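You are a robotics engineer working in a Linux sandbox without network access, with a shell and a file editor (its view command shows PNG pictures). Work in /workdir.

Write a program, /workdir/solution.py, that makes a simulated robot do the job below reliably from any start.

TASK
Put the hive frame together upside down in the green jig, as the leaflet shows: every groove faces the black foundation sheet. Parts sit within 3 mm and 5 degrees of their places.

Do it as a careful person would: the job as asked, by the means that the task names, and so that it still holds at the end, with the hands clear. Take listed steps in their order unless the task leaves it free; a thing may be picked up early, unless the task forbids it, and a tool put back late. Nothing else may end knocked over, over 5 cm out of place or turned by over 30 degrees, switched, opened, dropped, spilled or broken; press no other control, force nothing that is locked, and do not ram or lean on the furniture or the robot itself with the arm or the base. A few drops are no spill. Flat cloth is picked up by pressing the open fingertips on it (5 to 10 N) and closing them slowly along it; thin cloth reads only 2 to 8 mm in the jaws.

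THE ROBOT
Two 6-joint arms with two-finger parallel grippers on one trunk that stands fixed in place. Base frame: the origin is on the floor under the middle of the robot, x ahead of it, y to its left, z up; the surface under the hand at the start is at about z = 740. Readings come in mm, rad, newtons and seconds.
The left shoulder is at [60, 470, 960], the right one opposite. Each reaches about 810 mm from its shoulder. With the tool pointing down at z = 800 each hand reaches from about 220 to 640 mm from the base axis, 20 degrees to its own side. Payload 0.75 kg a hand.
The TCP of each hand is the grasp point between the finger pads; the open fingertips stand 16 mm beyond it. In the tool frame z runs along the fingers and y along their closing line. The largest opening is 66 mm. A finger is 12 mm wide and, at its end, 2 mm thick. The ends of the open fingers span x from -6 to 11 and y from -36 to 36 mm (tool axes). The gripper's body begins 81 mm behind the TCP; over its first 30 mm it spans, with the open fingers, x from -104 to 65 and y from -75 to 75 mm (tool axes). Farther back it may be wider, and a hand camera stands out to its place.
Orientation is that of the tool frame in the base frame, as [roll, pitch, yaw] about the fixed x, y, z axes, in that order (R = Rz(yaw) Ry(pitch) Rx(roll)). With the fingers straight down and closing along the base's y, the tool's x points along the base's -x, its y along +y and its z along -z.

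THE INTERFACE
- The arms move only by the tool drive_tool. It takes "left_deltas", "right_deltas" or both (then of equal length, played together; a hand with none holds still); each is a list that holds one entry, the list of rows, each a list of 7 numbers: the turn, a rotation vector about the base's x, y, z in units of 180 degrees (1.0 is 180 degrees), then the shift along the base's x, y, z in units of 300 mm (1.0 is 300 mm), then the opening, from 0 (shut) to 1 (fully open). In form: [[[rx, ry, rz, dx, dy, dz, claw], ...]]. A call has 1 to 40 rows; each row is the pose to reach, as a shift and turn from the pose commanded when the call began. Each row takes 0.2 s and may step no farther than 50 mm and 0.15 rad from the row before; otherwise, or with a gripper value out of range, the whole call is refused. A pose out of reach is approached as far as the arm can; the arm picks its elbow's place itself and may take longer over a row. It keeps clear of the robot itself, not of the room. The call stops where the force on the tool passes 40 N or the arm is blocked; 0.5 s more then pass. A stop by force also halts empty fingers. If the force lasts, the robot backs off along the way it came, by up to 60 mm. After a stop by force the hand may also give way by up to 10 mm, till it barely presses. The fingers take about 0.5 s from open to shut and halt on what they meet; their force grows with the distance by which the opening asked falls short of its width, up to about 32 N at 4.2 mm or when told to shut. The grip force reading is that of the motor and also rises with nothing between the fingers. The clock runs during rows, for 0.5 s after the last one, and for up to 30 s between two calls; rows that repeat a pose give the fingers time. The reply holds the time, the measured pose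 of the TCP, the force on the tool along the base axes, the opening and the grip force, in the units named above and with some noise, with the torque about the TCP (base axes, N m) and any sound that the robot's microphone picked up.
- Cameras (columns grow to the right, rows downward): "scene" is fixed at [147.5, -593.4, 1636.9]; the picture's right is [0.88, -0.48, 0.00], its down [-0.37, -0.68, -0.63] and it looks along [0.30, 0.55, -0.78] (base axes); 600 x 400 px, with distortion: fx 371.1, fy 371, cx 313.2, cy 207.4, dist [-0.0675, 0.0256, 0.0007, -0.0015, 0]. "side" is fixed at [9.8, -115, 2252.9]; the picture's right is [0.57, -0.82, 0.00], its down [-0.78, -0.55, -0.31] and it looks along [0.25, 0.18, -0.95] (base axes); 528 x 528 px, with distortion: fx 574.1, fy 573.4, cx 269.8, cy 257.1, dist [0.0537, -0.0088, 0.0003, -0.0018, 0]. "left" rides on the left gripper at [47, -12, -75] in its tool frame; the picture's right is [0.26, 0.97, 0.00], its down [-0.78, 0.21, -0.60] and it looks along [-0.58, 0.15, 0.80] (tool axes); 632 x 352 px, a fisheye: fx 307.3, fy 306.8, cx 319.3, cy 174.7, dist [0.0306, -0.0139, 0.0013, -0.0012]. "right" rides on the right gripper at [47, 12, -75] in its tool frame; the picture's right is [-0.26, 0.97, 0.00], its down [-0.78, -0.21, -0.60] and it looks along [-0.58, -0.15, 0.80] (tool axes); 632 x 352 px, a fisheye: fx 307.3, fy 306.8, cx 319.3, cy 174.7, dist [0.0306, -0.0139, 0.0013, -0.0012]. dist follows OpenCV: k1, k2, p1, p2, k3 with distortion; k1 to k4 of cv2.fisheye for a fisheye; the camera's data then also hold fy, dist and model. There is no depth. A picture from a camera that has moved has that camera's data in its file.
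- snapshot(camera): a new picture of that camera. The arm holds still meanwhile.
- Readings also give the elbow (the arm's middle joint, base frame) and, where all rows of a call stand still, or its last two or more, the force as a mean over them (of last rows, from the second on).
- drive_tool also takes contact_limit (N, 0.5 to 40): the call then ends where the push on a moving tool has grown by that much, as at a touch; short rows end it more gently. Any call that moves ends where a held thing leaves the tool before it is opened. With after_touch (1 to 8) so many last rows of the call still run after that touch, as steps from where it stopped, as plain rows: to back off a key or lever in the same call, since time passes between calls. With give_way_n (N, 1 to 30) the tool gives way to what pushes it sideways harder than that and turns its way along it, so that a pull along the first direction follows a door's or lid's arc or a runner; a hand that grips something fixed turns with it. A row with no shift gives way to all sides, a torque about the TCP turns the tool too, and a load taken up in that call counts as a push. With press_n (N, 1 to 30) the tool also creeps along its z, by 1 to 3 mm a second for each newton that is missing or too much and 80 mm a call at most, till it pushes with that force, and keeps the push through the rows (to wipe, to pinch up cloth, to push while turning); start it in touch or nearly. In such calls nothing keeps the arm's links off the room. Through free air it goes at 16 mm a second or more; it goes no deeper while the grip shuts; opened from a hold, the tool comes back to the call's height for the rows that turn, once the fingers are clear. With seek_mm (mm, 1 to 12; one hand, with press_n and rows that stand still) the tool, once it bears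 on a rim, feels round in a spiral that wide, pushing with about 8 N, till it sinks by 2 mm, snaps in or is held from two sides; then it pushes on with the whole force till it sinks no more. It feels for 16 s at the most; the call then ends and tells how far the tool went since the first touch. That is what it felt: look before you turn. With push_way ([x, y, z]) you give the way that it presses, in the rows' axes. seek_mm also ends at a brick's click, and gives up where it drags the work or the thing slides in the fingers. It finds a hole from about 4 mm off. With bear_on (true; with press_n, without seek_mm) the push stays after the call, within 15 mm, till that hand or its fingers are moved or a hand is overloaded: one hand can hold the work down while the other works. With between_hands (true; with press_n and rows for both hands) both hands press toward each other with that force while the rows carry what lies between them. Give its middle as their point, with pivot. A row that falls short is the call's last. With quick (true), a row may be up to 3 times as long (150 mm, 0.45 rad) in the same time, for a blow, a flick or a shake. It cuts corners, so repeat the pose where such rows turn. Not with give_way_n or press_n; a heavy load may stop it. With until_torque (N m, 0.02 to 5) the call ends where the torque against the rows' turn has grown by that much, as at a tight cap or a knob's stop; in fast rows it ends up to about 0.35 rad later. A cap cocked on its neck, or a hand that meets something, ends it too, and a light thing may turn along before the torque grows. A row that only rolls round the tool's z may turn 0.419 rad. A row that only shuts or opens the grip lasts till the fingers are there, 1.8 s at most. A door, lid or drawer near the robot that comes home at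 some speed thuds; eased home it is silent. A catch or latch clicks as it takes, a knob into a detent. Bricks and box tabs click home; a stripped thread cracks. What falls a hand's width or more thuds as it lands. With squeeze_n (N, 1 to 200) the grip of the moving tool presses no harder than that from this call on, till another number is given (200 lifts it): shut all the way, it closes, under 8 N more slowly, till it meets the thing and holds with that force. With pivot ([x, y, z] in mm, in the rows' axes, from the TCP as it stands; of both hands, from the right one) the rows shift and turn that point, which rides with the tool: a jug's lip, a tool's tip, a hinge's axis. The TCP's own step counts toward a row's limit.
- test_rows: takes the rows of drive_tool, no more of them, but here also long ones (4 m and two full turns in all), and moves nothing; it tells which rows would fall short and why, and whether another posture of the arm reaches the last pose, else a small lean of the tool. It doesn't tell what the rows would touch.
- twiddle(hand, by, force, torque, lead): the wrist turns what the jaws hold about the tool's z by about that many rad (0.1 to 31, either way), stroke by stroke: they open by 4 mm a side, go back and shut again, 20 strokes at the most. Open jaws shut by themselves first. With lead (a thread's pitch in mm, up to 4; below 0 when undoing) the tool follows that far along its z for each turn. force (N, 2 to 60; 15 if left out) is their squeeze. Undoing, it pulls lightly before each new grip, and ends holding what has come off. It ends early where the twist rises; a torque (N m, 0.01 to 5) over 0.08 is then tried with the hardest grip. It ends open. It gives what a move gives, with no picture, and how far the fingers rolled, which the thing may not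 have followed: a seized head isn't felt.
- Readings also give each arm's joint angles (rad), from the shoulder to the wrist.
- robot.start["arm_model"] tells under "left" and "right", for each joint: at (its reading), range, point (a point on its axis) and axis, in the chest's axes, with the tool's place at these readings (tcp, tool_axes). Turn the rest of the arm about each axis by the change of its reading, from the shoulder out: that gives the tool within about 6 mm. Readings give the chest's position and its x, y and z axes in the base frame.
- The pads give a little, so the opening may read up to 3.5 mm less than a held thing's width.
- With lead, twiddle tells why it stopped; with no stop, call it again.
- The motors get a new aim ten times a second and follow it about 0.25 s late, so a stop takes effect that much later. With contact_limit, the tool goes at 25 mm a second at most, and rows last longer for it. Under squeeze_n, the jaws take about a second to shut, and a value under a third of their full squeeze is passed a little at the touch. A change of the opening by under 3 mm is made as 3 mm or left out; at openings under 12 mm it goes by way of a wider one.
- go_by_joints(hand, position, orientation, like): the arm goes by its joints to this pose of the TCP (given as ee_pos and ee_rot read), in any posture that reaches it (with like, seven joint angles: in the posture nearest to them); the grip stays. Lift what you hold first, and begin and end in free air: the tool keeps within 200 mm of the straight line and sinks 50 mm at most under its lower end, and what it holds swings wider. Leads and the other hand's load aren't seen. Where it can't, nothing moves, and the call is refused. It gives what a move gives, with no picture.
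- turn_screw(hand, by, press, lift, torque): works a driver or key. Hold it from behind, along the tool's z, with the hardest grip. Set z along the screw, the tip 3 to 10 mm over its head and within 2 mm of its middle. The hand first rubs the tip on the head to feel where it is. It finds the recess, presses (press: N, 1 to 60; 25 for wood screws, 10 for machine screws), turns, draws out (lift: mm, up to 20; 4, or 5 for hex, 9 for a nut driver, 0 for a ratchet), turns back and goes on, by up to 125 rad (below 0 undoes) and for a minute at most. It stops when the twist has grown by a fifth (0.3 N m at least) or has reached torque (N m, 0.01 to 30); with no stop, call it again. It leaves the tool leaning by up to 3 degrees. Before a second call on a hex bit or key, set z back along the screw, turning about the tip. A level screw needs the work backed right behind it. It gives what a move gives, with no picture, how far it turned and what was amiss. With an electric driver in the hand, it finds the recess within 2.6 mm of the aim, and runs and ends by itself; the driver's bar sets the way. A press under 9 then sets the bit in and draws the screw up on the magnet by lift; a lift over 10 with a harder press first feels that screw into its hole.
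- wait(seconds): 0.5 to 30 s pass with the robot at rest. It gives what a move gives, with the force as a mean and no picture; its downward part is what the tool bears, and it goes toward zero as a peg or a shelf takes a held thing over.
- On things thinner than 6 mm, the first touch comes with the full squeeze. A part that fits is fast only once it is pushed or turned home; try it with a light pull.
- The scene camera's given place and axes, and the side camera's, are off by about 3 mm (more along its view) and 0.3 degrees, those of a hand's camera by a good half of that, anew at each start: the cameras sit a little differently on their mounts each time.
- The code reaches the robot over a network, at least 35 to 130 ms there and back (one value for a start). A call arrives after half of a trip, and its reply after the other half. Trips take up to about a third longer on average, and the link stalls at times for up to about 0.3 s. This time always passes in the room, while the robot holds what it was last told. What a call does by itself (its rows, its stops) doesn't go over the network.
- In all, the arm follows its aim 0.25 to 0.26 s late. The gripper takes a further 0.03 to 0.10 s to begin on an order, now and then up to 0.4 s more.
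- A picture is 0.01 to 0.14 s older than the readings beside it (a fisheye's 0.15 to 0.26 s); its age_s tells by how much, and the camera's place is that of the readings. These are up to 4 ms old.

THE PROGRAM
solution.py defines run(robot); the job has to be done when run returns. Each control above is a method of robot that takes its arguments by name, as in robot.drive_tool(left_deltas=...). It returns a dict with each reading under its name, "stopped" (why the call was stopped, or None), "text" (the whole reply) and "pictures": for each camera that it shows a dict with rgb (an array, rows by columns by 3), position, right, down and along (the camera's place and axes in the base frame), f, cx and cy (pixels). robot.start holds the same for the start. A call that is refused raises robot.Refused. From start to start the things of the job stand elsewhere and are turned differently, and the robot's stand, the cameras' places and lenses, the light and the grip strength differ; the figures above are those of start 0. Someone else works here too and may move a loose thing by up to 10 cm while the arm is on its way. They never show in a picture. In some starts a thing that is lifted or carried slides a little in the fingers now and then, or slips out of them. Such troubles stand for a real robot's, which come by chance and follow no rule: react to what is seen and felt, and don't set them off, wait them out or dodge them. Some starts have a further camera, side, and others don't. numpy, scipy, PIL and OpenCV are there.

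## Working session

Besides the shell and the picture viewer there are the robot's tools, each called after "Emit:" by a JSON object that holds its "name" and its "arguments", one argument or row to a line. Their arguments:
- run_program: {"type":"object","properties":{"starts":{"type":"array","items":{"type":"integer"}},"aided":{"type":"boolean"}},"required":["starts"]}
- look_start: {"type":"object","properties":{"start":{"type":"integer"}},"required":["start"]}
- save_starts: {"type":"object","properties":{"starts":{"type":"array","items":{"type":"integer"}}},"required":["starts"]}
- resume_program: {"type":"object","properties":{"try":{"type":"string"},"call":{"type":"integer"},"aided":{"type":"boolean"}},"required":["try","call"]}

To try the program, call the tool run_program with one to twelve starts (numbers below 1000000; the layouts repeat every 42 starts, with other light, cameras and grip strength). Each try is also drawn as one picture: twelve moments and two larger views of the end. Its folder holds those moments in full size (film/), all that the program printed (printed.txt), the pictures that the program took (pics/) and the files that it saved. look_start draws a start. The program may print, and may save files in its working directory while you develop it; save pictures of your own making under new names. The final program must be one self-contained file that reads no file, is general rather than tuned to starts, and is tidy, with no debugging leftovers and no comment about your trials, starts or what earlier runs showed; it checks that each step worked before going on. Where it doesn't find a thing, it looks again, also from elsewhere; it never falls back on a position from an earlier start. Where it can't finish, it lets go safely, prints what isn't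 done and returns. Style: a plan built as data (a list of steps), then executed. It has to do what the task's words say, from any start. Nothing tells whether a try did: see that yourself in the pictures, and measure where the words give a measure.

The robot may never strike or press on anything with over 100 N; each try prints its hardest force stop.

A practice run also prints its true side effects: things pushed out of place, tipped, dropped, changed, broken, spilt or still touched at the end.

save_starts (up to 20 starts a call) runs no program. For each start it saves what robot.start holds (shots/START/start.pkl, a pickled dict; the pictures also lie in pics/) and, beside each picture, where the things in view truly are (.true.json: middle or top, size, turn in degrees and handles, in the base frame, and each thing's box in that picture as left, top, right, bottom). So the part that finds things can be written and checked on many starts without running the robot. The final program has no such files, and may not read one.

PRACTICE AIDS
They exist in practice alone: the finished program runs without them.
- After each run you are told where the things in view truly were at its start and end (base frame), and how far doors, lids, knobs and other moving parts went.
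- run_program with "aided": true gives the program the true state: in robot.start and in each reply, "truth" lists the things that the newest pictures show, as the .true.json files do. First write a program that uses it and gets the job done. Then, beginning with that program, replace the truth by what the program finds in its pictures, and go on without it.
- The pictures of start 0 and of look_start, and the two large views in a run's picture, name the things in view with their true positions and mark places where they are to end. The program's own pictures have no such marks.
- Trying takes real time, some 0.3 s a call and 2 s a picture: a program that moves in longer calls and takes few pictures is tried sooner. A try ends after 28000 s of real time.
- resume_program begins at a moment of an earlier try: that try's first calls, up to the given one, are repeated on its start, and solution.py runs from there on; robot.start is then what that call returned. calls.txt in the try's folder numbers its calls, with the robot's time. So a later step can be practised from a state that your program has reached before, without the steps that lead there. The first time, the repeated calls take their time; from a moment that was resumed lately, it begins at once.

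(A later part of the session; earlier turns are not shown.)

Emit:
{"name": "run_program", "arguments": {
  "starts": [70,71,72,73,84,85,86,87,88,90,91,92]
}}

```text
start 70: the program ran to its end; ended at 751 s after 336 calls; force stops 0; side effects: none; picture: runs/027_start70/film.png
truly, at the start (base frame, mm): frame top bar middle [455.0, -302.0, 769.0], turned -115.0 degrees; frame end bar middle [387.0, 242.0, 829.0], turned -97.0 degrees; frame end bar middle [375.0, 143.0, 829.0], turned -97.0 degrees; foundation sheet middle [445.0, 184.0, 820.0], turned -97.0 degrees; frame bottom bar middle [509.0, -328.0, 765.0], turned -115.0 degrees; frame parts rack middle [411.0, 189.0, 761.0], turned -97.0 degrees; bar rest middle [482.0, -315.0, 750.0], turned -115.0 degrees; hive frame leaflet middle [725.0, 6.0, 873.0], turned -89.0 degrees
truly, at the end (base frame, mm): frame top bar middle [540.0, 30.0, 764.0], turned -90.0 degrees; frame end bar middle [541.0, 128.0, 835.0], turned 0.0 degrees; frame end bar middle [539.0, -68.0, 834.0], turned 180.0 degrees; foundation sheet middle [540.0, 31.0, 837.0], turned -90.0 degrees; frame bottom bar middle [540.0, 29.0, 909.0], turned -91.0 degrees; bar rest middle [482.0, -315.0, 750.0], turned -115.0 degrees; frame parts rack middle [411.0, 189.0, 761.0], turned -97.0 degrees; queen cell cup middle [510.0, -545.0, 769.0], turned -90.0 degrees
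[751 c336] The frame is together.

start 71: the program ran to its end; ended at 790 s after 353 calls; force stops 0; side effects: none; picture: runs/027_start71/film.png
truly, at the start (base frame, mm): frame top bar middle [607.0, -357.0, 769.0], turned -125.0 degrees; frame end bar middle [441.0, 262.0, 829.0], turned -76.0 degrees; frame end bar middle [466.0, 165.0, 829.0], turned -76.0 degrees; foundation sheet middle [517.0, 230.0, 820.0], turned -76.0 degrees; frame bottom bar middle [656.0, -392.0, 765.0], turned -125.0 degrees; bar rest middle [632.0, -374.0, 750.0], turned -125.0 degrees; hive frame leaflet middle [764.0, 48.0, 873.0], turned -86.0 degrees; frame parts rack middle [483.0, 221.0, 761.0], turned -76.0 degrees
truly, at the end (base frame, mm): frame top bar middle [541.0, -70.0, 764.0], turned -90.0 degrees; frame end bar middle [541.0, 28.0, 834.0], turned 0.0 degrees; frame end bar middle [541.0, -168.0, 834.0], turned 180.0 degrees; foundation sheet middle [541.0, -69.0, 837.0], turned -90.0 degrees; frame bottom bar middle [541.0, -70.0, 909.0], turned -90.0 degrees; frame parts rack middle [483.0, 221.0, 761.0], turned -75.0 degrees
[790 c353] The frame is together.

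start 72: the program ran to its end; ended at 899 s after 399 calls; force stops 0; side effects: none; picture: runs/027_start72/film.png
truly, at the start (base frame, mm): frame top bar middle [414.0, -143.0, 769.0], turned -113.0 degrees; frame end bar middle [515.0, 405.0, 829.0], turned -75.0 degrees; frame end bar middle [540.0, 309.0, 829.0], turned -75.0 degrees; foundation sheet middle [591.0, 373.0, 820.0], turned -75.0 degrees; frame bottom bar middle [469.0, -166.0, 765.0], turned -113.0 degrees; bar rest middle [442.0, -155.0, 750.0], turned -113.0 degrees
truly, at the end (base frame, mm): frame top bar middle [541.0, 80.0, 764.0], turned -90.0 degrees; frame end bar middle [541.0, 178.0, 834.0], turned 0.0 degrees; frame end bar middle [541.0, -18.0, 834.0], turned 180.0 degrees; foundation sheet middle [541.0, 79.0, 837.0], turned -90.0 degrees; frame bottom bar middle [541.0, 80.0, 909.0], turned -90.0 degrees; queen cell cup middle [510.0, -495.0, 769.0], turned -90.0 degrees; frame parts rack middle [557.0, 365.0, 761.0], turned -75.0 degrees; queen cell cup middle [510.0, -545.0, 769.0], turned -90.0 degrees; bar rest middle [442.0, -155.0, 750.0], turned -113.0 degrees; queen cell cup middle [570.0, -520.0, 769.0], turned -90.0 degrees
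[899 c399] The frame is together.

start 73: the program ran to its end; ended at 886 s after 393 calls; force stops 0; side effects: none; picture: runs/027_start73/film.png
truly, at the start (base frame, mm): frame top bar middle [489.0, -239.0, 769.0], turned -70.0 degrees; frame end bar middle [523.0, 359.0, 829.0], turned -126.0 degrees; frame end bar middle [465.0, 278.0, 829.0], turned -126.0 degrees; foundation sheet middle [547.0, 280.0, 820.0], turned -126.0 degrees; frame bottom bar middle [546.0, -219.0, 765.0], turned -70.0 degrees; bar rest middle [518.0, -229.0, 750.0], turned -70.0 degrees
truly, at the end (base frame, mm): frame top bar middle [590.0, 30.0, 764.0], turned -90.0 degrees; frame end bar middle [590.0, 128.0, 834.0], turned 0.0 degrees; frame end bar middle [589.0, -68.0, 834.0], turned 180.0 degrees; foundation sheet middle [590.0, 30.0, 837.0], turned 90.0 degrees; frame bottom bar middle [590.0, 31.0, 909.0], turned -90.0 degrees; frame parts rack middle [518.0, 301.0, 761.0], turned -126.0 degrees; bar rest middle [518.0, -229.0, 750.0], turned -70.0 degrees; queen cell cup middle [560.0, -545.0, 769.0], turned -90.0 degrees
[886 c393] The frame is together.

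start 84: the program ran to its end; ended at 888 s after 396 calls; force stops 0; side effects: none; picture: runs/027_start84/film.png
truly, at the start (base frame, mm): frame top bar middle [455.0, -320.0, 769.0], turned -102.0 degrees; frame end bar middle [540.0, 299.0, 829.0], turned -106.0 degrees; frame end bar middle [512.0, 203.0, 829.0], turned -106.0 degrees; foundation sheet middle [588.0, 233.0, 820.0], turned -106.0 degrees; frame bottom bar middle [513.0, -332.0, 765.0], turned -102.0 degrees; bar rest middle [484.0, -326.0, 750.0], turned -102.0 degrees
truly, at the end (base frame, mm): frame top bar middle [540.0, -20.0, 764.0], turned -90.0 degrees; frame end bar middle [540.0, 78.0, 835.0], turned 0.0 degrees; frame end bar middle [541.0, -118.0, 835.0], turned -180.0 degrees; foundation sheet middle [541.0, -21.0, 837.0], turned -90.0 degrees; frame bottom bar middle [541.0, -20.0, 909.0], turned -90.0 degrees; bar rest middle [484.0, -326.0, 750.0], turned -102.0 degrees; frame parts rack middle [555.0, 243.0, 761.0], turned -106.0 degrees
[888 c396] The frame is together.

start 85: the program ran to its end; ended at 832 s after 367 calls; force stops 0; side effects: none; picture: runs/027_start85/film.png
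truly, at the start (base frame, mm): frame top bar middle [391.0, -316.0, 769.0], turned -60.0 degrees; frame end bar middle [521.0, 271.0, 829.0], turned -60.0 degrees; frame end bar middle [571.0, 184.0, 829.0], turned -60.0 degrees; foundation sheet middle [602.0, 260.0, 820.0], turned -60.0 degrees; frame bottom bar middle [443.0, -286.0, 765.0], turned -60.0 degrees; bar rest middle [417.0, -301.0, 750.0], turned -60.0 degrees; hive frame leaflet middle [718.0, -173.0, 873.0], turned -93.0 degrees
truly, at the end (base frame, mm): frame top bar middle [540.0, -70.0, 764.0], turned -90.0 degrees; frame end bar middle [540.0, 28.0, 835.0], turned 0.0 degrees; frame end bar middle [541.0, -168.0, 835.0], turned -180.0 degrees; foundation sheet middle [540.0, -71.0, 837.0], turned -90.0 degrees; frame bottom bar middle [541.0, -70.0, 909.0], turned -90.0 degrees; bar rest middle [417.0, -301.0, 750.0], turned -60.0 degrees; frame parts rack middle [572.0, 243.0, 761.0], turned -60.0 degrees
[832 c367] The frame is together.

start 86: the program ran to its end; ended at 812 s after 360 calls; force stops 0; side effects: none; picture: runs/027_start86/film.png
truly, at the start (base frame, mm): frame top bar middle [500.0, -321.0, 769.0], turned -118.0 degrees; frame end bar middle [440.0, 312.0, 829.0], turned -115.0 degrees; frame end bar middle [397.0, 222.0, 829.0], turned -115.0 degrees; foundation sheet middle [477.0, 239.0, 820.0], turned -115.0 degrees; frame bottom bar middle [554.0, -349.0, 765.0], turned -118.0 degrees; frame parts rack middle [445.0, 254.0, 761.0], turned -115.0 degrees; bar rest middle [527.0, -335.0, 750.0], turned -118.0 degrees; hive frame leaflet middle [746.0, -159.0, 873.0], turned -95.0 degrees
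truly, at the end (base frame, mm): frame top bar middle [540.0, -70.0, 764.0], turned -90.0 degrees; frame end bar middle [541.0, 28.0, 835.0], turned 0.0 degrees; frame end bar middle [540.0, -168.0, 834.0], turned -180.0 degrees; foundation sheet middle [540.0, -70.0, 837.0], turned -90.0 degrees; frame bottom bar middle [541.0, -69.0, 909.0], turned -90.0 degrees; frame parts rack middle [445.0, 255.0, 761.0], turned -115.0 degrees; bar rest middle [527.0, -335.0, 750.0], turned -118.0 degrees
[812 c360] The frame is together.

start 87: the program ran to its end; ended at 831 s after 362 calls; force stops 0; side effects: none; picture: runs/027_start87/film.png
truly, at the start (base frame, mm): frame top bar middle [536.0, -249.0, 769.0], turned -125.0 degrees; frame end bar middle [452.0, 331.0, 829.0], turned -80.0 degrees; frame end bar middle [469.0, 232.0, 829.0], turned -80.0 degrees; foundation sheet middle [525.0, 293.0, 820.0], turned -80.0 degrees; frame bottom bar middle [585.0, -283.0, 765.0], turned -125.0 degrees; frame parts rack middle [490.0, 287.0, 761.0], turned -80.0 degrees; hive frame leaflet middle [704.0, 95.0, 873.0], turned -93.0 degrees; bar rest middle [561.0, -266.0, 750.0], turned -125.0 degrees
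truly, at the end (base frame, mm): frame top bar middle [541.0, 30.0, 764.0], turned -90.0 degrees; frame end bar middle [541.0, 128.0, 834.0], turned 0.0 degrees; frame end bar middle [541.0, -68.0, 834.0], turned 180.0 degrees; foundation sheet middle [541.0, 30.0, 837.0], turned -90.0 degrees; frame bottom bar middle [541.0, 30.0, 909.0], turned -90.0 degrees; frame parts rack middle [491.0, 287.0, 761.0], turned -80.0 degrees; bar rest middle [561.0, -266.0, 750.0], turned -125.0 degrees; queen cell cup middle [510.0, -545.0, 769.0], turned -90.0 degrees
[831 c362] The frame is together.

start 88: the program ran to its end; ended at 847 s after 378 calls; force stops 0; side effects: none; picture: runs/027_start88/film.png
truly, at the start (base frame, mm): frame top bar middle [571.0, -217.0, 769.0], turned -70.0 degrees; frame end bar middle [444.0, 425.0, 829.0], turned -109.0 degrees; frame end bar middle [411.0, 331.0, 829.0], turned -109.0 degrees; foundation sheet middle [489.0, 357.0, 820.0], turned -109.0 degrees; frame bottom bar middle [627.0, -197.0, 765.0], turned -70.0 degrees; frame parts rack middle [456.0, 368.0, 761.0], turned -109.0 degrees
truly, at the end (base frame, mm): frame top bar middle [589.0, 130.0, 764.0], turned -90.0 degrees; frame end bar middle [590.0, 228.0, 835.0], turned 0.0 degrees; frame end bar middle [589.0, 32.0, 835.0], turned 180.0 degrees; foundation sheet middle [589.0, 129.0, 837.0], turned 90.0 degrees; frame bottom bar middle [590.0, 129.0, 909.0], turned -90.0 degrees; frame parts rack middle [456.0, 368.0, 761.0], turned -109.0 degrees; queen cell cup middle [560.0, -445.0, 769.0], turned -90.0 degrees; queen cell cup middle [560.0, -495.0, 769.0], turned -90.0 degrees; queen cell cup middle [620.0, -470.0,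 769.0], turned -90.0 degrees; queen cell cup middle [560.0, -545.0, 769.0], turned -90.0 degrees
[847 c378] The frame is together.

start 90: the program ran to its end; ended at 817 s after 364 calls; force stops 0; side effects: none; picture: runs/027_start90/film.png
truly, at the start (base frame, mm): frame top bar middle [404.0, -330.0, 769.0], turned -67.0 degrees; frame end bar middle [394.0, 276.0, 829.0], turned -63.0 degrees; frame end bar middle [439.0, 187.0, 829.0], turned -63.0 degrees; foundation sheet middle [474.0, 261.0, 820.0], turned -63.0 degrees; frame bottom bar middle [459.0, -307.0, 765.0], turned -67.0 degrees; frame parts rack middle [443.0, 245.0, 761.0], turned -63.0 degrees; bar rest middle [431.0, -319.0, 750.0], turned -67.0 degrees
truly, at the end (base frame, mm): frame top bar middle [540.0, -20.0, 764.0], turned 90.0 degrees; frame end bar middle [540.0, 78.0, 834.0], turned 0.0 degrees; frame end bar middle [540.0, -118.0, 834.0], turned -180.0 degrees; foundation sheet middle [540.0, -19.0, 837.0], turned -90.0 degrees; frame bottom bar middle [540.0, -20.0, 909.0], turned -90.0 degrees; bar rest middle [431.0, -319.0, 750.0], turned -67.0 degrees; frame parts rack middle [443.0, 245.0, 761.0], turned -63.0 degrees
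[818 c364] The frame is together.

start 91: the program ran to its end; ended at 874 s after 384 calls; force stops 0; side effects: none; picture: runs/027_start91/film.png
truly, at the start (base frame, mm): frame top bar middle [509.0, -272.0, 769.0], turned -75.0 degrees; frame end bar middle [505.0, 410.0, 829.0], turned -99.0 degrees; frame end bar middle [490.0, 312.0, 829.0], turned -99.0 degrees; foundation sheet middle [562.0, 351.0, 820.0], turned -99.0 degrees; frame bottom bar middle [567.0, -256.0, 765.0], turned -75.0 degrees; frame parts rack middle [527.0, 356.0, 761.0], turned -99.0 degrees; bar rest middle [538.0, -264.0, 750.0], turned -75.0 degrees
truly, at the end (base frame, mm): frame top bar middle [540.0, 80.0, 764.0], turned -90.0 degrees; frame end bar middle [541.0, 179.0, 834.0], turned 0.0 degrees; frame end bar middle [539.0, -18.0, 834.0], turned -180.0 degrees; foundation sheet middle [540.0, 81.0, 837.0], turned -91.0 degrees; frame bottom bar middle [540.0, 81.0, 909.0], turned -91.0 degrees; frame parts rack middle [531.0, 357.0, 761.0], turned -97.0 degrees; queen cell cup middle [510.0, -495.0, 769.0], turned -90.0 degrees; bar rest middle [538.0, -264.0, 750.0], turned -75.0 degrees; queen cell cup middle [510.0, -545.0, 769.0], turned -90.0 degrees; queen cell cup middle [570.0, -520.0, 769.0], turned -90.0 degrees
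[874 c384] The frame is together.

start 92: the program ran to its end; ended at 839 s after 368 calls; force stops 0; side effects: none; picture: runs/027_start92/film.png
truly, at the start (base frame, mm): frame top bar middle [395.0, -277.0, 769.0], turned -95.0 degrees; frame end bar middle [444.0, 403.0, 829.0], turned -81.0 degrees; frame end bar middle [461.0, 305.0, 829.0], turned -81.0 degrees; foundation sheet middle [517.0, 364.0, 820.0], turned -81.0 degrees; frame bottom bar middle [455.0, -282.0, 765.0], turned -95.0 degrees; frame parts rack middle [482.0, 359.0, 761.0], turned -81.0 degrees; bar rest middle [425.0, -279.0, 750.0], turned -95.0 degrees; hive frame leaflet middle [740.0, 78.0, 873.0], turned -100.0 degrees
truly, at the end (base frame, mm): frame top bar middle [540.0, 30.0, 764.0], turned 90.0 degrees; frame end bar middle [540.0, 128.0, 835.0], turned 0.0 degrees; frame end bar middle [540.0, -68.0, 835.0], turned 180.0 degrees; foundation sheet middle [540.0, 29.0, 837.0], turned -90.0 degrees; frame bottom bar middle [540.0, 31.0, 909.0], turned -90.0 degrees; bar rest middle [425.0, -279.0, 750.0], turned -95.0 degrees; frame parts rack middle [482.0, 359.0, 761.0], turned -81.0 degrees; queen cell cup middle [510.0, -545.0, 769.0], turned -90.0 degrees
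[839 c368] The frame is together.
```

```bash
cd /workdir; cat src/c_vision.py
```

```text
# ---------------------------------------------------------------------------------------------------------------------
# Pictures

CLIPPED = 236


def sigmoid(x):
    return 1 / (1 + np.exp(-np.clip(x, -30, 30)))


def sample(image, uv):
    """The image's values at the pixel positions uv."""
    flat = uv.reshape(len(uv), -1, 2).astype(np.float32)
    values = cv2.remap(image, flat[..., 0], flat[..., 1], cv2.INTER_LINEAR, borderMode=cv2.BORDER_REPLICATE)
    return values.reshape(uv.shape[:-1] + image.shape[2:])


class Lens:
    def __init__(self, data):
        self.size = np.array(data["rgb"].shape[1::-1])
        self.focal, self.centre = np.array([data["f"], data["fy"]]), np.array([data["cx"], data["cy"]])
        self.k, self.fisheye = np.array(data["dist"], float), data["model"] == "fisheye"

    def project(self, points):
        k = self.k
        if self.fisheye:
            r = norm(points[..., :2]) + 1e-9
            angle = np.minimum(np.arctan2(r, points[..., Z]), 1.5)
            flat = points[..., :2] * (angle * np.polyval(np.r_[k[3::-1], 1], angle ** 2) / r)[..., None]
        else:
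            x, y = (np.clip(points[..., i] / np.maximum(points[..., Z], 1e-3), -1.5, 1.5) for i in (X, Y))
            r2 = x * x + y * y
            gain = 1 + r2 * (k[0] + r2 * (k[1] + r2 * k[4]))
            flat = np.stack([x * gain + 2 * k[2] * x * y + k[3] * (r2 + 2 * x * x),
                             y * gain + k[2] * (r2 + 2 * y * y) + 2 * k[3] * x * y], -1)
        return flat * self.focal + self.centre

    def rays(self, uv):
        flat = (uv - self.centre) / self.focal
        if self.fisheye:
            angle = r = norm(flat) + 1e-9
            for _ in range(5):
                angle = r / np.polyval(np.r_[self.k[3::-1], 1], angle ** 2)
            return np.concatenate([flat * (np.sin(angle) / r)[..., None], np.cos(angle)[..., None]], -1)
        rays = np.concatenate([flat, np.ones(flat.shape[:-1] + (1,))], -1)
        for _ in range(8):
            rays[..., :2] += (uv - self.project(rays)) / self.focal
        return unit(rays)

    def shows(self, uv, border=4):
        return ((uv > border) & (uv < self.size - 1 - border)).all(-1)

    def pixels(self, step):
        return np.stack(np.meshgrid(*(np.arange(step // 2, n, step) for n in self.size)), -1)


def camera_pose(data):
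    U, _, V = np.linalg.svd(np.array([data["right"], data["down"], data["along"]]).T)
    return pose(data["position"], U @ V)


class View:
    """A lens and the balls, in the camera's frame, that stand in its way."""

    def __init__(self, lens, balls):
        self.lens, self.balls = lens, balls

    def sees(self, points, scene=()):
        """Which points, given in the camera's frame, are in plain view."""
        seen = self.lens.shows(self.lens.project(points)) & (points[:, Z] > 5)
        seen[seen] = ~behind_balls(points[seen], self.balls)
        seen[seen] = cast(scene, unit(points[seen]))[0] > norm(points[seen]) - 0.4
        return seen


class Picture(View):
    """An image with a map for each colour, judged against the grey of the table."""

    # In the shade, pale wood may look brown and brown wood dark; the dark sheet may shine brownish or plain grey.
    # In full light pale wood looks white, which is of no help in front of the leaflet.
    LOOKS_LIKE = np.float32([[1, 0, 0, 0, 0, 0], [0, 1, 0.45, 0.25, 0, 0.45], [0, 0, 1, 0, 0, 1], [0, 0.3, 0, 1, 0, 0],
                             [0, 0, 0, 0, 1, -0.42]])

    def __init__(self, data, camera, balls, grey=None):
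        super().__init__(Lens(data), balls)
        self.smooth = cv2.GaussianBlur(data["rgb"].astype(np.float32), (0, 0), 0.65)
        red, green, blue = np.moveaxis(np.log(self.smooth + 6), -1, 0)
        tones = np.stack([red - green, green - blue, green], -1)
        self.grey = self._table_grey(tones, camera, grey)
        redder, yellower, lighter = np.moveaxis(tones - self.grey, -1, 0)
        clipped = sigmoid((self.smooth[..., 0] - CLIPPED) / 4)
        green = sigmoid((-redder - 0.17) / 0.04) * sigmoid((yellower - 0.1) / 0.05) * (1 - clipped)
        brown = (np.maximum(sigmoid((redder - 0.4 * yellower - 0.075) / 0.02), clipped)
                 * sigmoid((yellower - 0.285) / 0.025) * sigmoid((lighter + 1.5) / 0.15))
        rest = (1 - green) * (1 - brown)
        pale = rest * np.maximum(sigmoid((yellower - 0.13) / 0.03) * sigmoid((lighter + 0.9 * yellower + 0.4) / 0.08),
                                 np.maximum(sigmoid((lighter - 0.42) / 0.05), clipped))
        dark = (rest - pale) * sigmoid((-lighter - 0.62) / 0.1)
        white = rest * np.maximum(sigmoid((lighter - 0.3) / 0.06), clipped) * sigmoid((0.22 - yellower) / 0.04)
        self.colours = np.stack([green, brown, pale, dark, white], -1).astype(np.float32)
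        self.maps = np.maximum(self.colours @ self.LOOKS_LIKE, 0)
        self.maps[..., DARK] += 0.32 * (rest - pale - dark)

    def _table_grey(self, tones, camera, before):
        """The commonest dull tone among the pixels that look at the table."""
        uv = self.lens.pixels(5).reshape(-1, 2)
        rays = self.lens.rays(uv)
        down = rays @ camera[:3, :3].T
        depth = (TABLE_Z - camera[Z, 3]) / np.minimum(down[:, Z], -1e-3)
        x, y, _ = (camera[:3, 3] + down * depth[:, None]).T
        uv = uv[(x > 220) & (x < 700) & (np.abs(y) < 520) & ~behind_balls(rays * depth[:, None], self.balls, 6)]
        colours = self.smooth[uv[:, 1], uv[:, 0]]
        tones = tones[uv[:, 1], uv[:, 0]][(colours.min(1) > 45) & (colours.max(1) < 235)]
        grey = np.array([0.04, 0.04, 4.8]) if before is None else before
        for radius in (0.2, 0.15, 0.1, 0.08, 0.06) if before is None else (0.06, 0.05):
            like = (norm(tones[:, :2] - grey[:2]) < radius) & ((before is None) | (np.abs(tones[:, 2] - grey[2]) < 0.4))
            if like.sum() > 150:
                grey = np.median(tones[like], 0)
        return grey


# ---------------------------------------------------------------------------------------------------------------------
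# Fitting a shape to a picture. Poses are those of the thing in the camera's frame.

Outline = namedtuple("Outline", "points outward colour crease narrow length")
Fit = namedtuple("Fit", "pose information pull noise seen matched filled")
PALE_BLOOM = 0.3


def outline(view, shape, T, others):
    """The shape's edges in view, with their outward directions in the picture and the colours on either side."""
    lens, scene = view.lens, [(shape, T)] + others
    seen = view.sees(apply(T, shape.points), scene)
    points = shape.points[seen]
    uv = lens.project(apply(T, points))
    along = lens.project(apply(T, points + shape.tangents[seen])) - uv
    outward = unit(along)[:, ::-1] * [1, -1]
    (_, colour_a, normal_a, thing_a), (_, colour_b, normal_b, thing_b) = (
        cast(scene, lens.rays(uv + side * outward)) for side in (-0.9, 0.9))
    swapped = thing_a != 0
    outward[swapped] *= -1
    deeper = cast(scene[:1], lens.rays(uv - 3.2 * outward))[2]
    narrow = (deeper * np.where(swapped[:, None], normal_b, normal_a)).sum(1) < 0.9
    crease = colour_a == colour_b
    keep = ((thing_a == 0) | (thing_b == 0)) & (norm(along) > 0.15) & ~(crease & ((normal_a * normal_b).sum(1) > 0.9))
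    colour, against = np.where(swapped, [colour_b, colour_a], [colour_a, colour_b])
    colour[(colour == PALE) & (against == WHITE)] = PALE_ON_WHITE
    return pick_out(Outline(points, outward, colour, crease, narrow, np.minimum(norm(along), 1)), keep)


def too_few(edges):
    return edges.length[~edges.crease].sum() < 12


def edge_jacobian(lens, T, edges):
    """How far the edges move outward in the picture with the thing's twist."""
    seen = apply(T, edges.points)
    by_point = np.stack([lens.project(seen + 0.01 * axis) - lens.project(seen) for axis in T[:3, :3].T], -1) * 100
    return np.einsum("ni,nij->nj", edges.outward, by_point @ point_jacobian(edges.points))


def edge_profiles(picture, edges, T, reach):
    """Across each edge point: offsets, how much each looks like that edge, and whether its colour lies inside."""
    steps = np.arange(-reach - 3, reach + 3.01, 0.5)
    line = picture.lens.project(apply(T, edges.points))[:, None] + steps[:, None] * edges.outward[:, None]
    beside = edges.outward[:, None, ::-1] * [1, -1]
    strips = [sample(picture.smooth, line + k * beside) for k in (-1, 0, 1)]
    profile = sum(strips) / 3
    slope = np.pad(norm(profile[:, 2:] - profile[:, :-2]), ((0, 0), (1, 1)))
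    own = sample(picture.maps, line)[np.arange(len(line)), :, edges.colour]
    inner, outer = (own[:, :-12] + own[:, 2:-10]) / 2, (own[:, 10:-2] + own[:, 12:]) / 2
    possible = np.minimum(inner / 0.4, 1)
    likely = np.maximum(~edges.crease[:, None] * (inner - outer), 0.5 * possible)
    before, here, after = slope[:, 4:-8], slope[:, 6:-6], slope[:, 8:-4]
    peak = (here >= slope[:, 5:-7]) & (here > slope[:, 7:-5]) & (here > 4)
    parallel = here ** 2 / (here ** 2 + norm(strips[2] - strips[0])[:, 6:-6] ** 2 + 1e-6)
    offsets = steps[6:-6] + np.clip(0.5 * (before - after) / np.minimum(before - 2 * here + after, -1e-3), -0.5, 0.5)
    offsets -= PALE_BLOOM * (~edges.crease & (edges.colour == PALE))[:, None]
    return offsets, peak * likely * parallel * here / (here + 10), possible[:, 2 * reach]


def find_edges(picture, edges, T, reach):
    """For each edge point: the offset to the picture's edge, the trust in it, and whether its colour lies inside."""
    offsets, scores, inside = edge_profiles(picture, edges, T, reach)
    scores = scores * np.exp(-0.5 * (offsets / reach) ** 2)
    best = np.arange(len(scores)), scores.argmax(1)
    return offsets[best], np.where(scores[best] > 0.13, scores[best], 0), inside


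def climb(score, mean, scatter, to_pixels, finest, rng):
    """The point, in standard deviations, that best weighs a score against its own size, by ever narrower sampling."""
    for _ in range(7):
        width = np.sqrt(((to_pixels @ scatter) ** 2).sum(1).mean())
        if width < finest:
            break
        tries = mean + np.vstack([np.zeros(6), rng.normal(size=(500, 6)) @ scatter.T])
        best = tries[np.argsort((tries ** 2).sum(1) / 2 - score(tries, width))[:24]]
        mean = best[:8].mean(0)
        scatter = np.linalg.cholesky(1.3 * np.cov(best.T) + 0.04 * scatter @ scatter.T)
    return mean


def fit_by_colour(picture, edges, guess, root, rng):
    """Where the outline best has the thing's colour inside and not outside."""
    rim = pick_out(edges, rng.permutation(np.flatnonzero(~edges.crease))[:160])

    def score(tries, width):
        blur = float(np.clip(0.35 * width, 1, 8))
        maps = cv2.GaussianBlur(picture.maps, (0, 0), blur)
        uv = picture.lens.project(apply(guess @ twist(tries @ root.T), rim.points))
        contrast = sample(maps, uv - (1.5 + blur) * rim.outward) - sample(maps, uv + (1.5 + blur) * rim.outward)
        return 60 * (contrast[:, np.arange(len(rim.colour)), rim.colour] * picture.lens.shows(uv)).mean(1)

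    return climb(score, np.zeros(6), 1.4 * np.eye(6), edge_jacobian(picture.lens, guess, rim) @ root, 2.0, rng)


def fit_by_edges(picture, edges, guess, root, start, rng):
    """Where, within a few pixels of the start, most of the thing's edges lie on edges of the picture."""
    edges = pick_out(edges, rng.permutation(len(edges.points))[:320])
    T = guess @ twist(root @ start)
    offsets, scores, _ = edge_profiles(picture, edges, T, 8)
    scores *= (edges.length * np.where(edges.narrow & ~edges.crease, 0.5, 1))[:, None]
    to_pixels = edge_jacobian(picture.lens, T, edges) @ root
    shifts = np.arange(-10, 10.01, 0.5)

    def score(tries, width):
        table = (scores[..., None] * np.exp(-0.5 * ((offsets[..., None] - shifts) / max(0.6, 0.4 * width)) ** 2)).max(1)
        index = np.clip(np.round(2 * (tries - start) @ to_pixels.T + 20), 0, 40).astype(int)
        return 100 * table[np.arange(len(table)), index].sum(1) / edges.length.sum()

    scatter = np.linalg.inv(np.eye(6) / 1.5 ** 2 + to_pixels.T @ to_pixels / len(to_pixels) / 1.6 ** 2)
    return climb(score, start, np.linalg.cholesky(scatter), to_pixels, 0.45, rng)


def edge_information(lens, T, edges, weight, offset):
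    """What offsets of the edges tell about the twist, given that the whole outline may look a bit wide or narrow."""
    J = np.column_stack([edge_jacobian(lens, T, edges), ~edges.crease, offset])
    sums = J.T @ (J * (weight * edges.length * np.where(edges.narrow, 0.4, 1))[:, None])
    sums -= np.outer(sums[6], sums[6]) / (sums[6, 6] + 1 / 0.3 ** 2)
    return sums[:6, :6], sums[:6, 7]


def fit_noise(T, edges):
    """The part of a fit's error that more edge points don't average out."""
    centre = edges.points.mean(0)
    sight = centre - inv(T)[:3, 3]
    return spread(0.003, 0.1 + norm(sight) * np.array([0.0006, 0.0006, 0.004]),
                  pose(centre, frame_along(sight, [0.31, 0.57, 0.76])))


def fit_shape(picture, shape, guess, covariance, others, rng):
    """Fit the shape near the guessed pose. None if too little of it is in view."""
    covariance = covariance + spread(1e-4, 0.02)
    root, prior = np.linalg.cholesky(covariance), np.linalg.inv(covariance)
    edges = outline(picture, shape, guess, others)
    if too_few(edges):
        return None
    start = fit_by_colour(picture, edges, guess, root, rng)
    if start.any():
        edges = outline(picture, shape, guess @ twist(root @ start), others)
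        if too_few(edges):
            return None
    T = guess @ twist(root @ fit_by_edges(picture, edges, guess, root, start, rng))
    for reach in (3, 3, 2, 2, 2):
        offset, trust, inside = find_edges(picture, edges, T, reach)
        weight = trust / (1 + (4 * offset / reach) ** 2) ** 2 * (2 / reach) ** 2
        information, pull = edge_information(picture.lens, T, edges, weight, offset)
        step = np.linalg.solve(information + prior, pull - prior @ untwist(inv(guess) @ T))
        T, pull = T @ twist(step), pull - information @ step
    offset, trust, inside = find_edges(picture, edges, T, 3)
    matched = (trust > 0) & (offset < 1.2) & (offset > np.where(edges.narrow, -3.5, -1.2))
    beside = picture.lens.project(apply(T, edges.points))[:, None] + edges.outward[:, None] * [[-2], [2]]
    rim = edges.length * ~edges.crease * (sample(picture.smooth, beside).min((1, 2)) < CLIPPED)
    if rim.sum() < 10:
        return None
    seen = rim.sum()
    return Fit(T, information, pull, fit_noise(T, edges), seen, matched @ rim / seen, inside @ rim / seen)


def surprise(fit, guess, covariance):
    """The squared distance, in standard deviations, between a fit and the guess."""
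    H = fit.information
    pull = fit.pull - H @ untwist(inv(fit.pose) @ guess)
    return pull @ np.linalg.pinv(H + H @ (covariance + fit.noise) @ H, 1e-12, hermitian=True) @ pull


def groove_evidence(picture, shape, groove, T, others):
    """Above zero if the picture shows the groove on the face where the pose T has it, below if on the other."""
    along = np.eye(3)[shape.long_axis]
    across = np.cross(along, groove.facing)
    for side in (1, -1):
        face = side * groove.facing
        line = shape.middle + face * (shape.size / 2 + 0.1) + np.outer(
            np.linspace(-groove.half_length, groove.half_length, 30), along)
        line, normal, sideways = apply(T, line), T[:3, :3] @ face, T[:3, :3] @ across
        strips = line[:, None] + np.outer([-7, -1.5, 0, 1.5, 7], sideways)
        uv = picture.lens.project(strips)
        seen = picture.sees(strips.reshape(-1, 3), others).reshape(-1, 5).all(1)
        seen &= (unit(line) @ normal < -0.3) & (norm(uv[:, 0] - uv[:, 4]) > 10)
        if seen.sum() >= 6:
            blue = sample(picture.smooth, uv[seen])[..., 2]
            contrast = np.median(np.log((blue[:, [0, 4]].min(1) + 6) / (blue[:, 1:4].min(1) + 6)))
            plain = -0.4 if np.median(blue) > CLIPPED else -0.8
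            return side * np.interp(contrast, (-0.15, -0.08, 0.04, 0.1, 0.2), (0, plain, plain, 0, 1))
    return 0.0


def colour_marks(members):
    """Sets of (points, colour, weight) where a group of (shape, pose) shows a colour or, weighted below 0, doesn't."""
    marks, flat = [], []
    for shape, T in members:
        grid, size = shape.grid(12) - shape.middle, shape.size
        if np.ptp(apply(T, grid)[:, Z]) < 100:
            flat.append((shape, T))
            continue
        rim = grid[(np.abs(grid) > size / 2 - 1)[:, size > 20].any(1)]
        marks += [(apply(T, rim * (1 + side * (size > 20) / size) + shape.middle), shape.colours[0], weight)
                  for side, weight in ((-20, 0.6), (28, -0.5))]
    if flat:
        corners = np.vstack([apply(T, shape.grid(1e3)) for shape, T in flat])
        low, high = corners.min(0) - 15, corners.max(0) + 15
        step = max(5.0, np.sqrt((high - low)[:2].prod() / 900))
        above = box(np.arange(low[X], high[X], step), np.arange(low[Y], high[Y], step), (500,))
        depth, colour, _, _ = cast(flat, np.tile(-UP, (len(above), 1)), above)
        level = min(20.0, corners[:, Z].max()) * 0.7
        for c in set(colour) - {-1}:
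            marks += [(above[colour == c] - np.outer(depth[colour == c], UP), c, 1.0),
                      (above[colour != c] * [1, 1, 0] + level * UP, c, -1.0)]
    return marks


class Evidence:
    """The colours that (picture, camera) views show at points over the table, but for what the known things explain."""

    CELL = 5.0

    def __init__(self, views, known, centre=(575, 0), reach=(375, 640)):
        self.xs, self.ys = (np.arange(c - r, c + r, self.CELL) for c, r in zip(centre, reach))
        self.layers, self.views = {}, []
        for picture, camera in views:
            uv = picture.lens.pixels(4)
            rays = picture.lens.rays(uv.reshape(-1, 2))
            explained = cast([(shape, inv(camera) @ T) for shape, T in known], rays)[1]
            masks = [~behind_balls(rays * 2000, picture.balls)] + [~np.isin(explained, (c, WHITE)) for c in range(5)]
            masks = np.column_stack(masks).reshape(*uv.shape[:2], 6).astype(np.float32)
            masks = cv2.resize(cv2.erode(masks, np.ones((2, 2))), tuple(picture.lens.size))
            self.views.append((picture.lens, inv(camera), masks[..., 0].copy(), picture.colours * masks[..., 1:]))

    def layer(self, z):
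        if z not in self.layers:
            points, total, seen_by = box(self.xs, self.ys, (TABLE_Z + z,)), 0, 0.3
            for lens, to_camera, free, maps in self.views:
                local = apply(to_camera, points).reshape(len(self.xs), len(self.ys), 3)
                uv = lens.project(local)
                seen = (lens.shows(uv) * (local[..., Z] > 5) * sample(free, uv))[..., None]
                total, seen_by = total + seen * sample(maps, uv), seen_by + seen
            self.layers[z] = (total / seen_by).astype(np.float32)
        return self.layers[z]

    def find_standing(self, members, yaws):
        """The place on the table that best fits a group of (shape, pose), after its score of up to 1."""
        marks, rows, columns = colour_marks(members), len(self.xs), len(self.ys)
        size = int(max(norm(points[:, :2]).max() for points, _, _ in marks) / self.CELL) + 2
        scores = np.zeros((len(yaws), rows, columns), np.float32)
        for points, c, weight in marks:
            points = points[np.linspace(0, len(points) - 1, min(len(points), 110)).astype(int)]
            heights = np.where(points[:, Z] < 30, np.round(points[:, Z] / 10) * 10, np.round(points[:, Z] / 20) * 20)
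            padded = {z: np.pad(self.layer(z)[..., c], size) * np.float32(weight / len(points)) for z in set(heights)}
            for score, yaw in zip(scores, yaws):
                cells = np.round((points @ about(Z, yaw).T)[:, :2] / self.CELL).astype(int) + size
                for (i, j), z in zip(cells, heights):
                    score += padded[z][i:i + rows, j:j + columns]
        k, i, j = np.unravel_index(scores.argmax(), scores.shape)
        return (scores.max() / sum(max(weight, 0) for _, _, weight in marks),
                pose((self.xs[i], self.ys[j], TABLE_Z), about(Z, yaws[k])))

    def find_fallen(self, shape, rng):
        """Poses of any kind that fit a part by its colour, the best first. Low ones near the middle are preferred."""
        heights, corner = np.arange(0, 220, self.CELL), np.array([self.xs[0], self.ys[0], TABLE_Z])
        volume = np.stack([self.layer(z)[..., shape.colours[0]] for z in heights], -1)
        centre = np.array([self.xs.mean(), self.ys.mean()])
        size, grid = shape.size, shape.grid(14) - shape.middle
        inner = np.unique(grid * (size > size.min()), axis=0) * (1 - 10 / size)
        sides = size < size.max() if np.median(size) < 100 else size > size.min()
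        outer = np.vstack([(inner + np.eye(3)[axis] * (side * (size[axis] / 2 + 9) - inner))[::len(inner) // 12]
                           for axis in np.flatnonzero(sides) for side in (1, -1)])

        def score(T):
            inside, outside = (map_coordinates(volume, (apply(T, points) - corner).T / self.CELL, order=1).mean(0)
                               for points in (inner, outer))
            aloft = apply(T, shape.grid(1e3) - shape.middle)[..., Z].min(1) - TABLE_Z
            unlikely = np.maximum(0.003 * aloft, -0.02 * aloft) + 0.0004 * norm(T[:, :2, 3] - centre)
            return inside - 0.8 * outside - unlikely

        for _ in range(4):
            chances = volume.ravel().astype(float) ** 4 + 1e-12
            seeds = np.unravel_index(rng.choice(volume.size, 30000, p=chances / chances.sum()), volume.shape)
            T = pose(corner + self.CELL * np.column_stack(seeds), Rotation.random(30000, random_state=rng).as_matrix())
            for keep, shift in zip((300, 150, 60, 40, 20, 10, 5, 5), (20, 16, 12, 8, 6, 4, 2, 1)):
                best = T[np.argsort(-score(T))[:keep]]
                steps = rng.normal(size=(4000, 6)) * shift * np.repeat([0.012, 1], 3) * (rng.random((4000, 6)) < 0.5)
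                T = np.vstack([best, best[rng.integers(keep, size=4000)] @ twist(steps)])
            T = T[score(T).argmax()]
            yield T @ pose(-shape.middle)
            for i, j, _ in np.round((apply(T, inner) - corner) / self.CELL).astype(int):
                volume[max(i - 3, 0):i + 4, max(j - 3, 0):j + 4] = 0


def ways_round(shape, T):
    """The poses that a search by colour can't tell from T, each with the covariance of a fit near it."""
    if shape.size[shape.wide_axis] > 100:
        return [(T, spread(0.06, 5, pose(shape.middle)))]
    covariance = spread(np.where(np.arange(3) == shape.long_axis, 0.22, 0.04), 5, pose(shape.middle))
    return [(T @ rolled(shape, roll) @ turned(shape, shape.thin_axis, end_over_end), covariance)
            for roll in np.arange(8) * np.pi / 4 for end_over_end in (0, np.pi)]


def merit(views, shape, guess, covariance, known, rng):
    """How well, up to 1, a shape near the guessed pose fits the edges in the views; and its pose in the best view."""
    fits = [(camera, fit_shape(picture, shape, inv(camera) @ guess, covariance,
                               [(other, inv(camera) @ T) for other, T in known], rng)) for picture, camera in views]
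    fits = [(fit.seen * fit.matched * fit.filled, fit.seen, camera @ fit.pose) for camera, fit in fits if fit]
    fitting, seen, poses = zip((0, 30, guess), *fits)
    return sum(fitting) / sum(seen), poses[np.argmax(fitting)]


def best_way_round(views, shape, T, known, rng):
    """The merit and the pose of the way round, near T, in which a part best fits the views."""
    return max((merit(views, shape, *way, known, rng) for way in ways_round(shape, T)), key=first)
```

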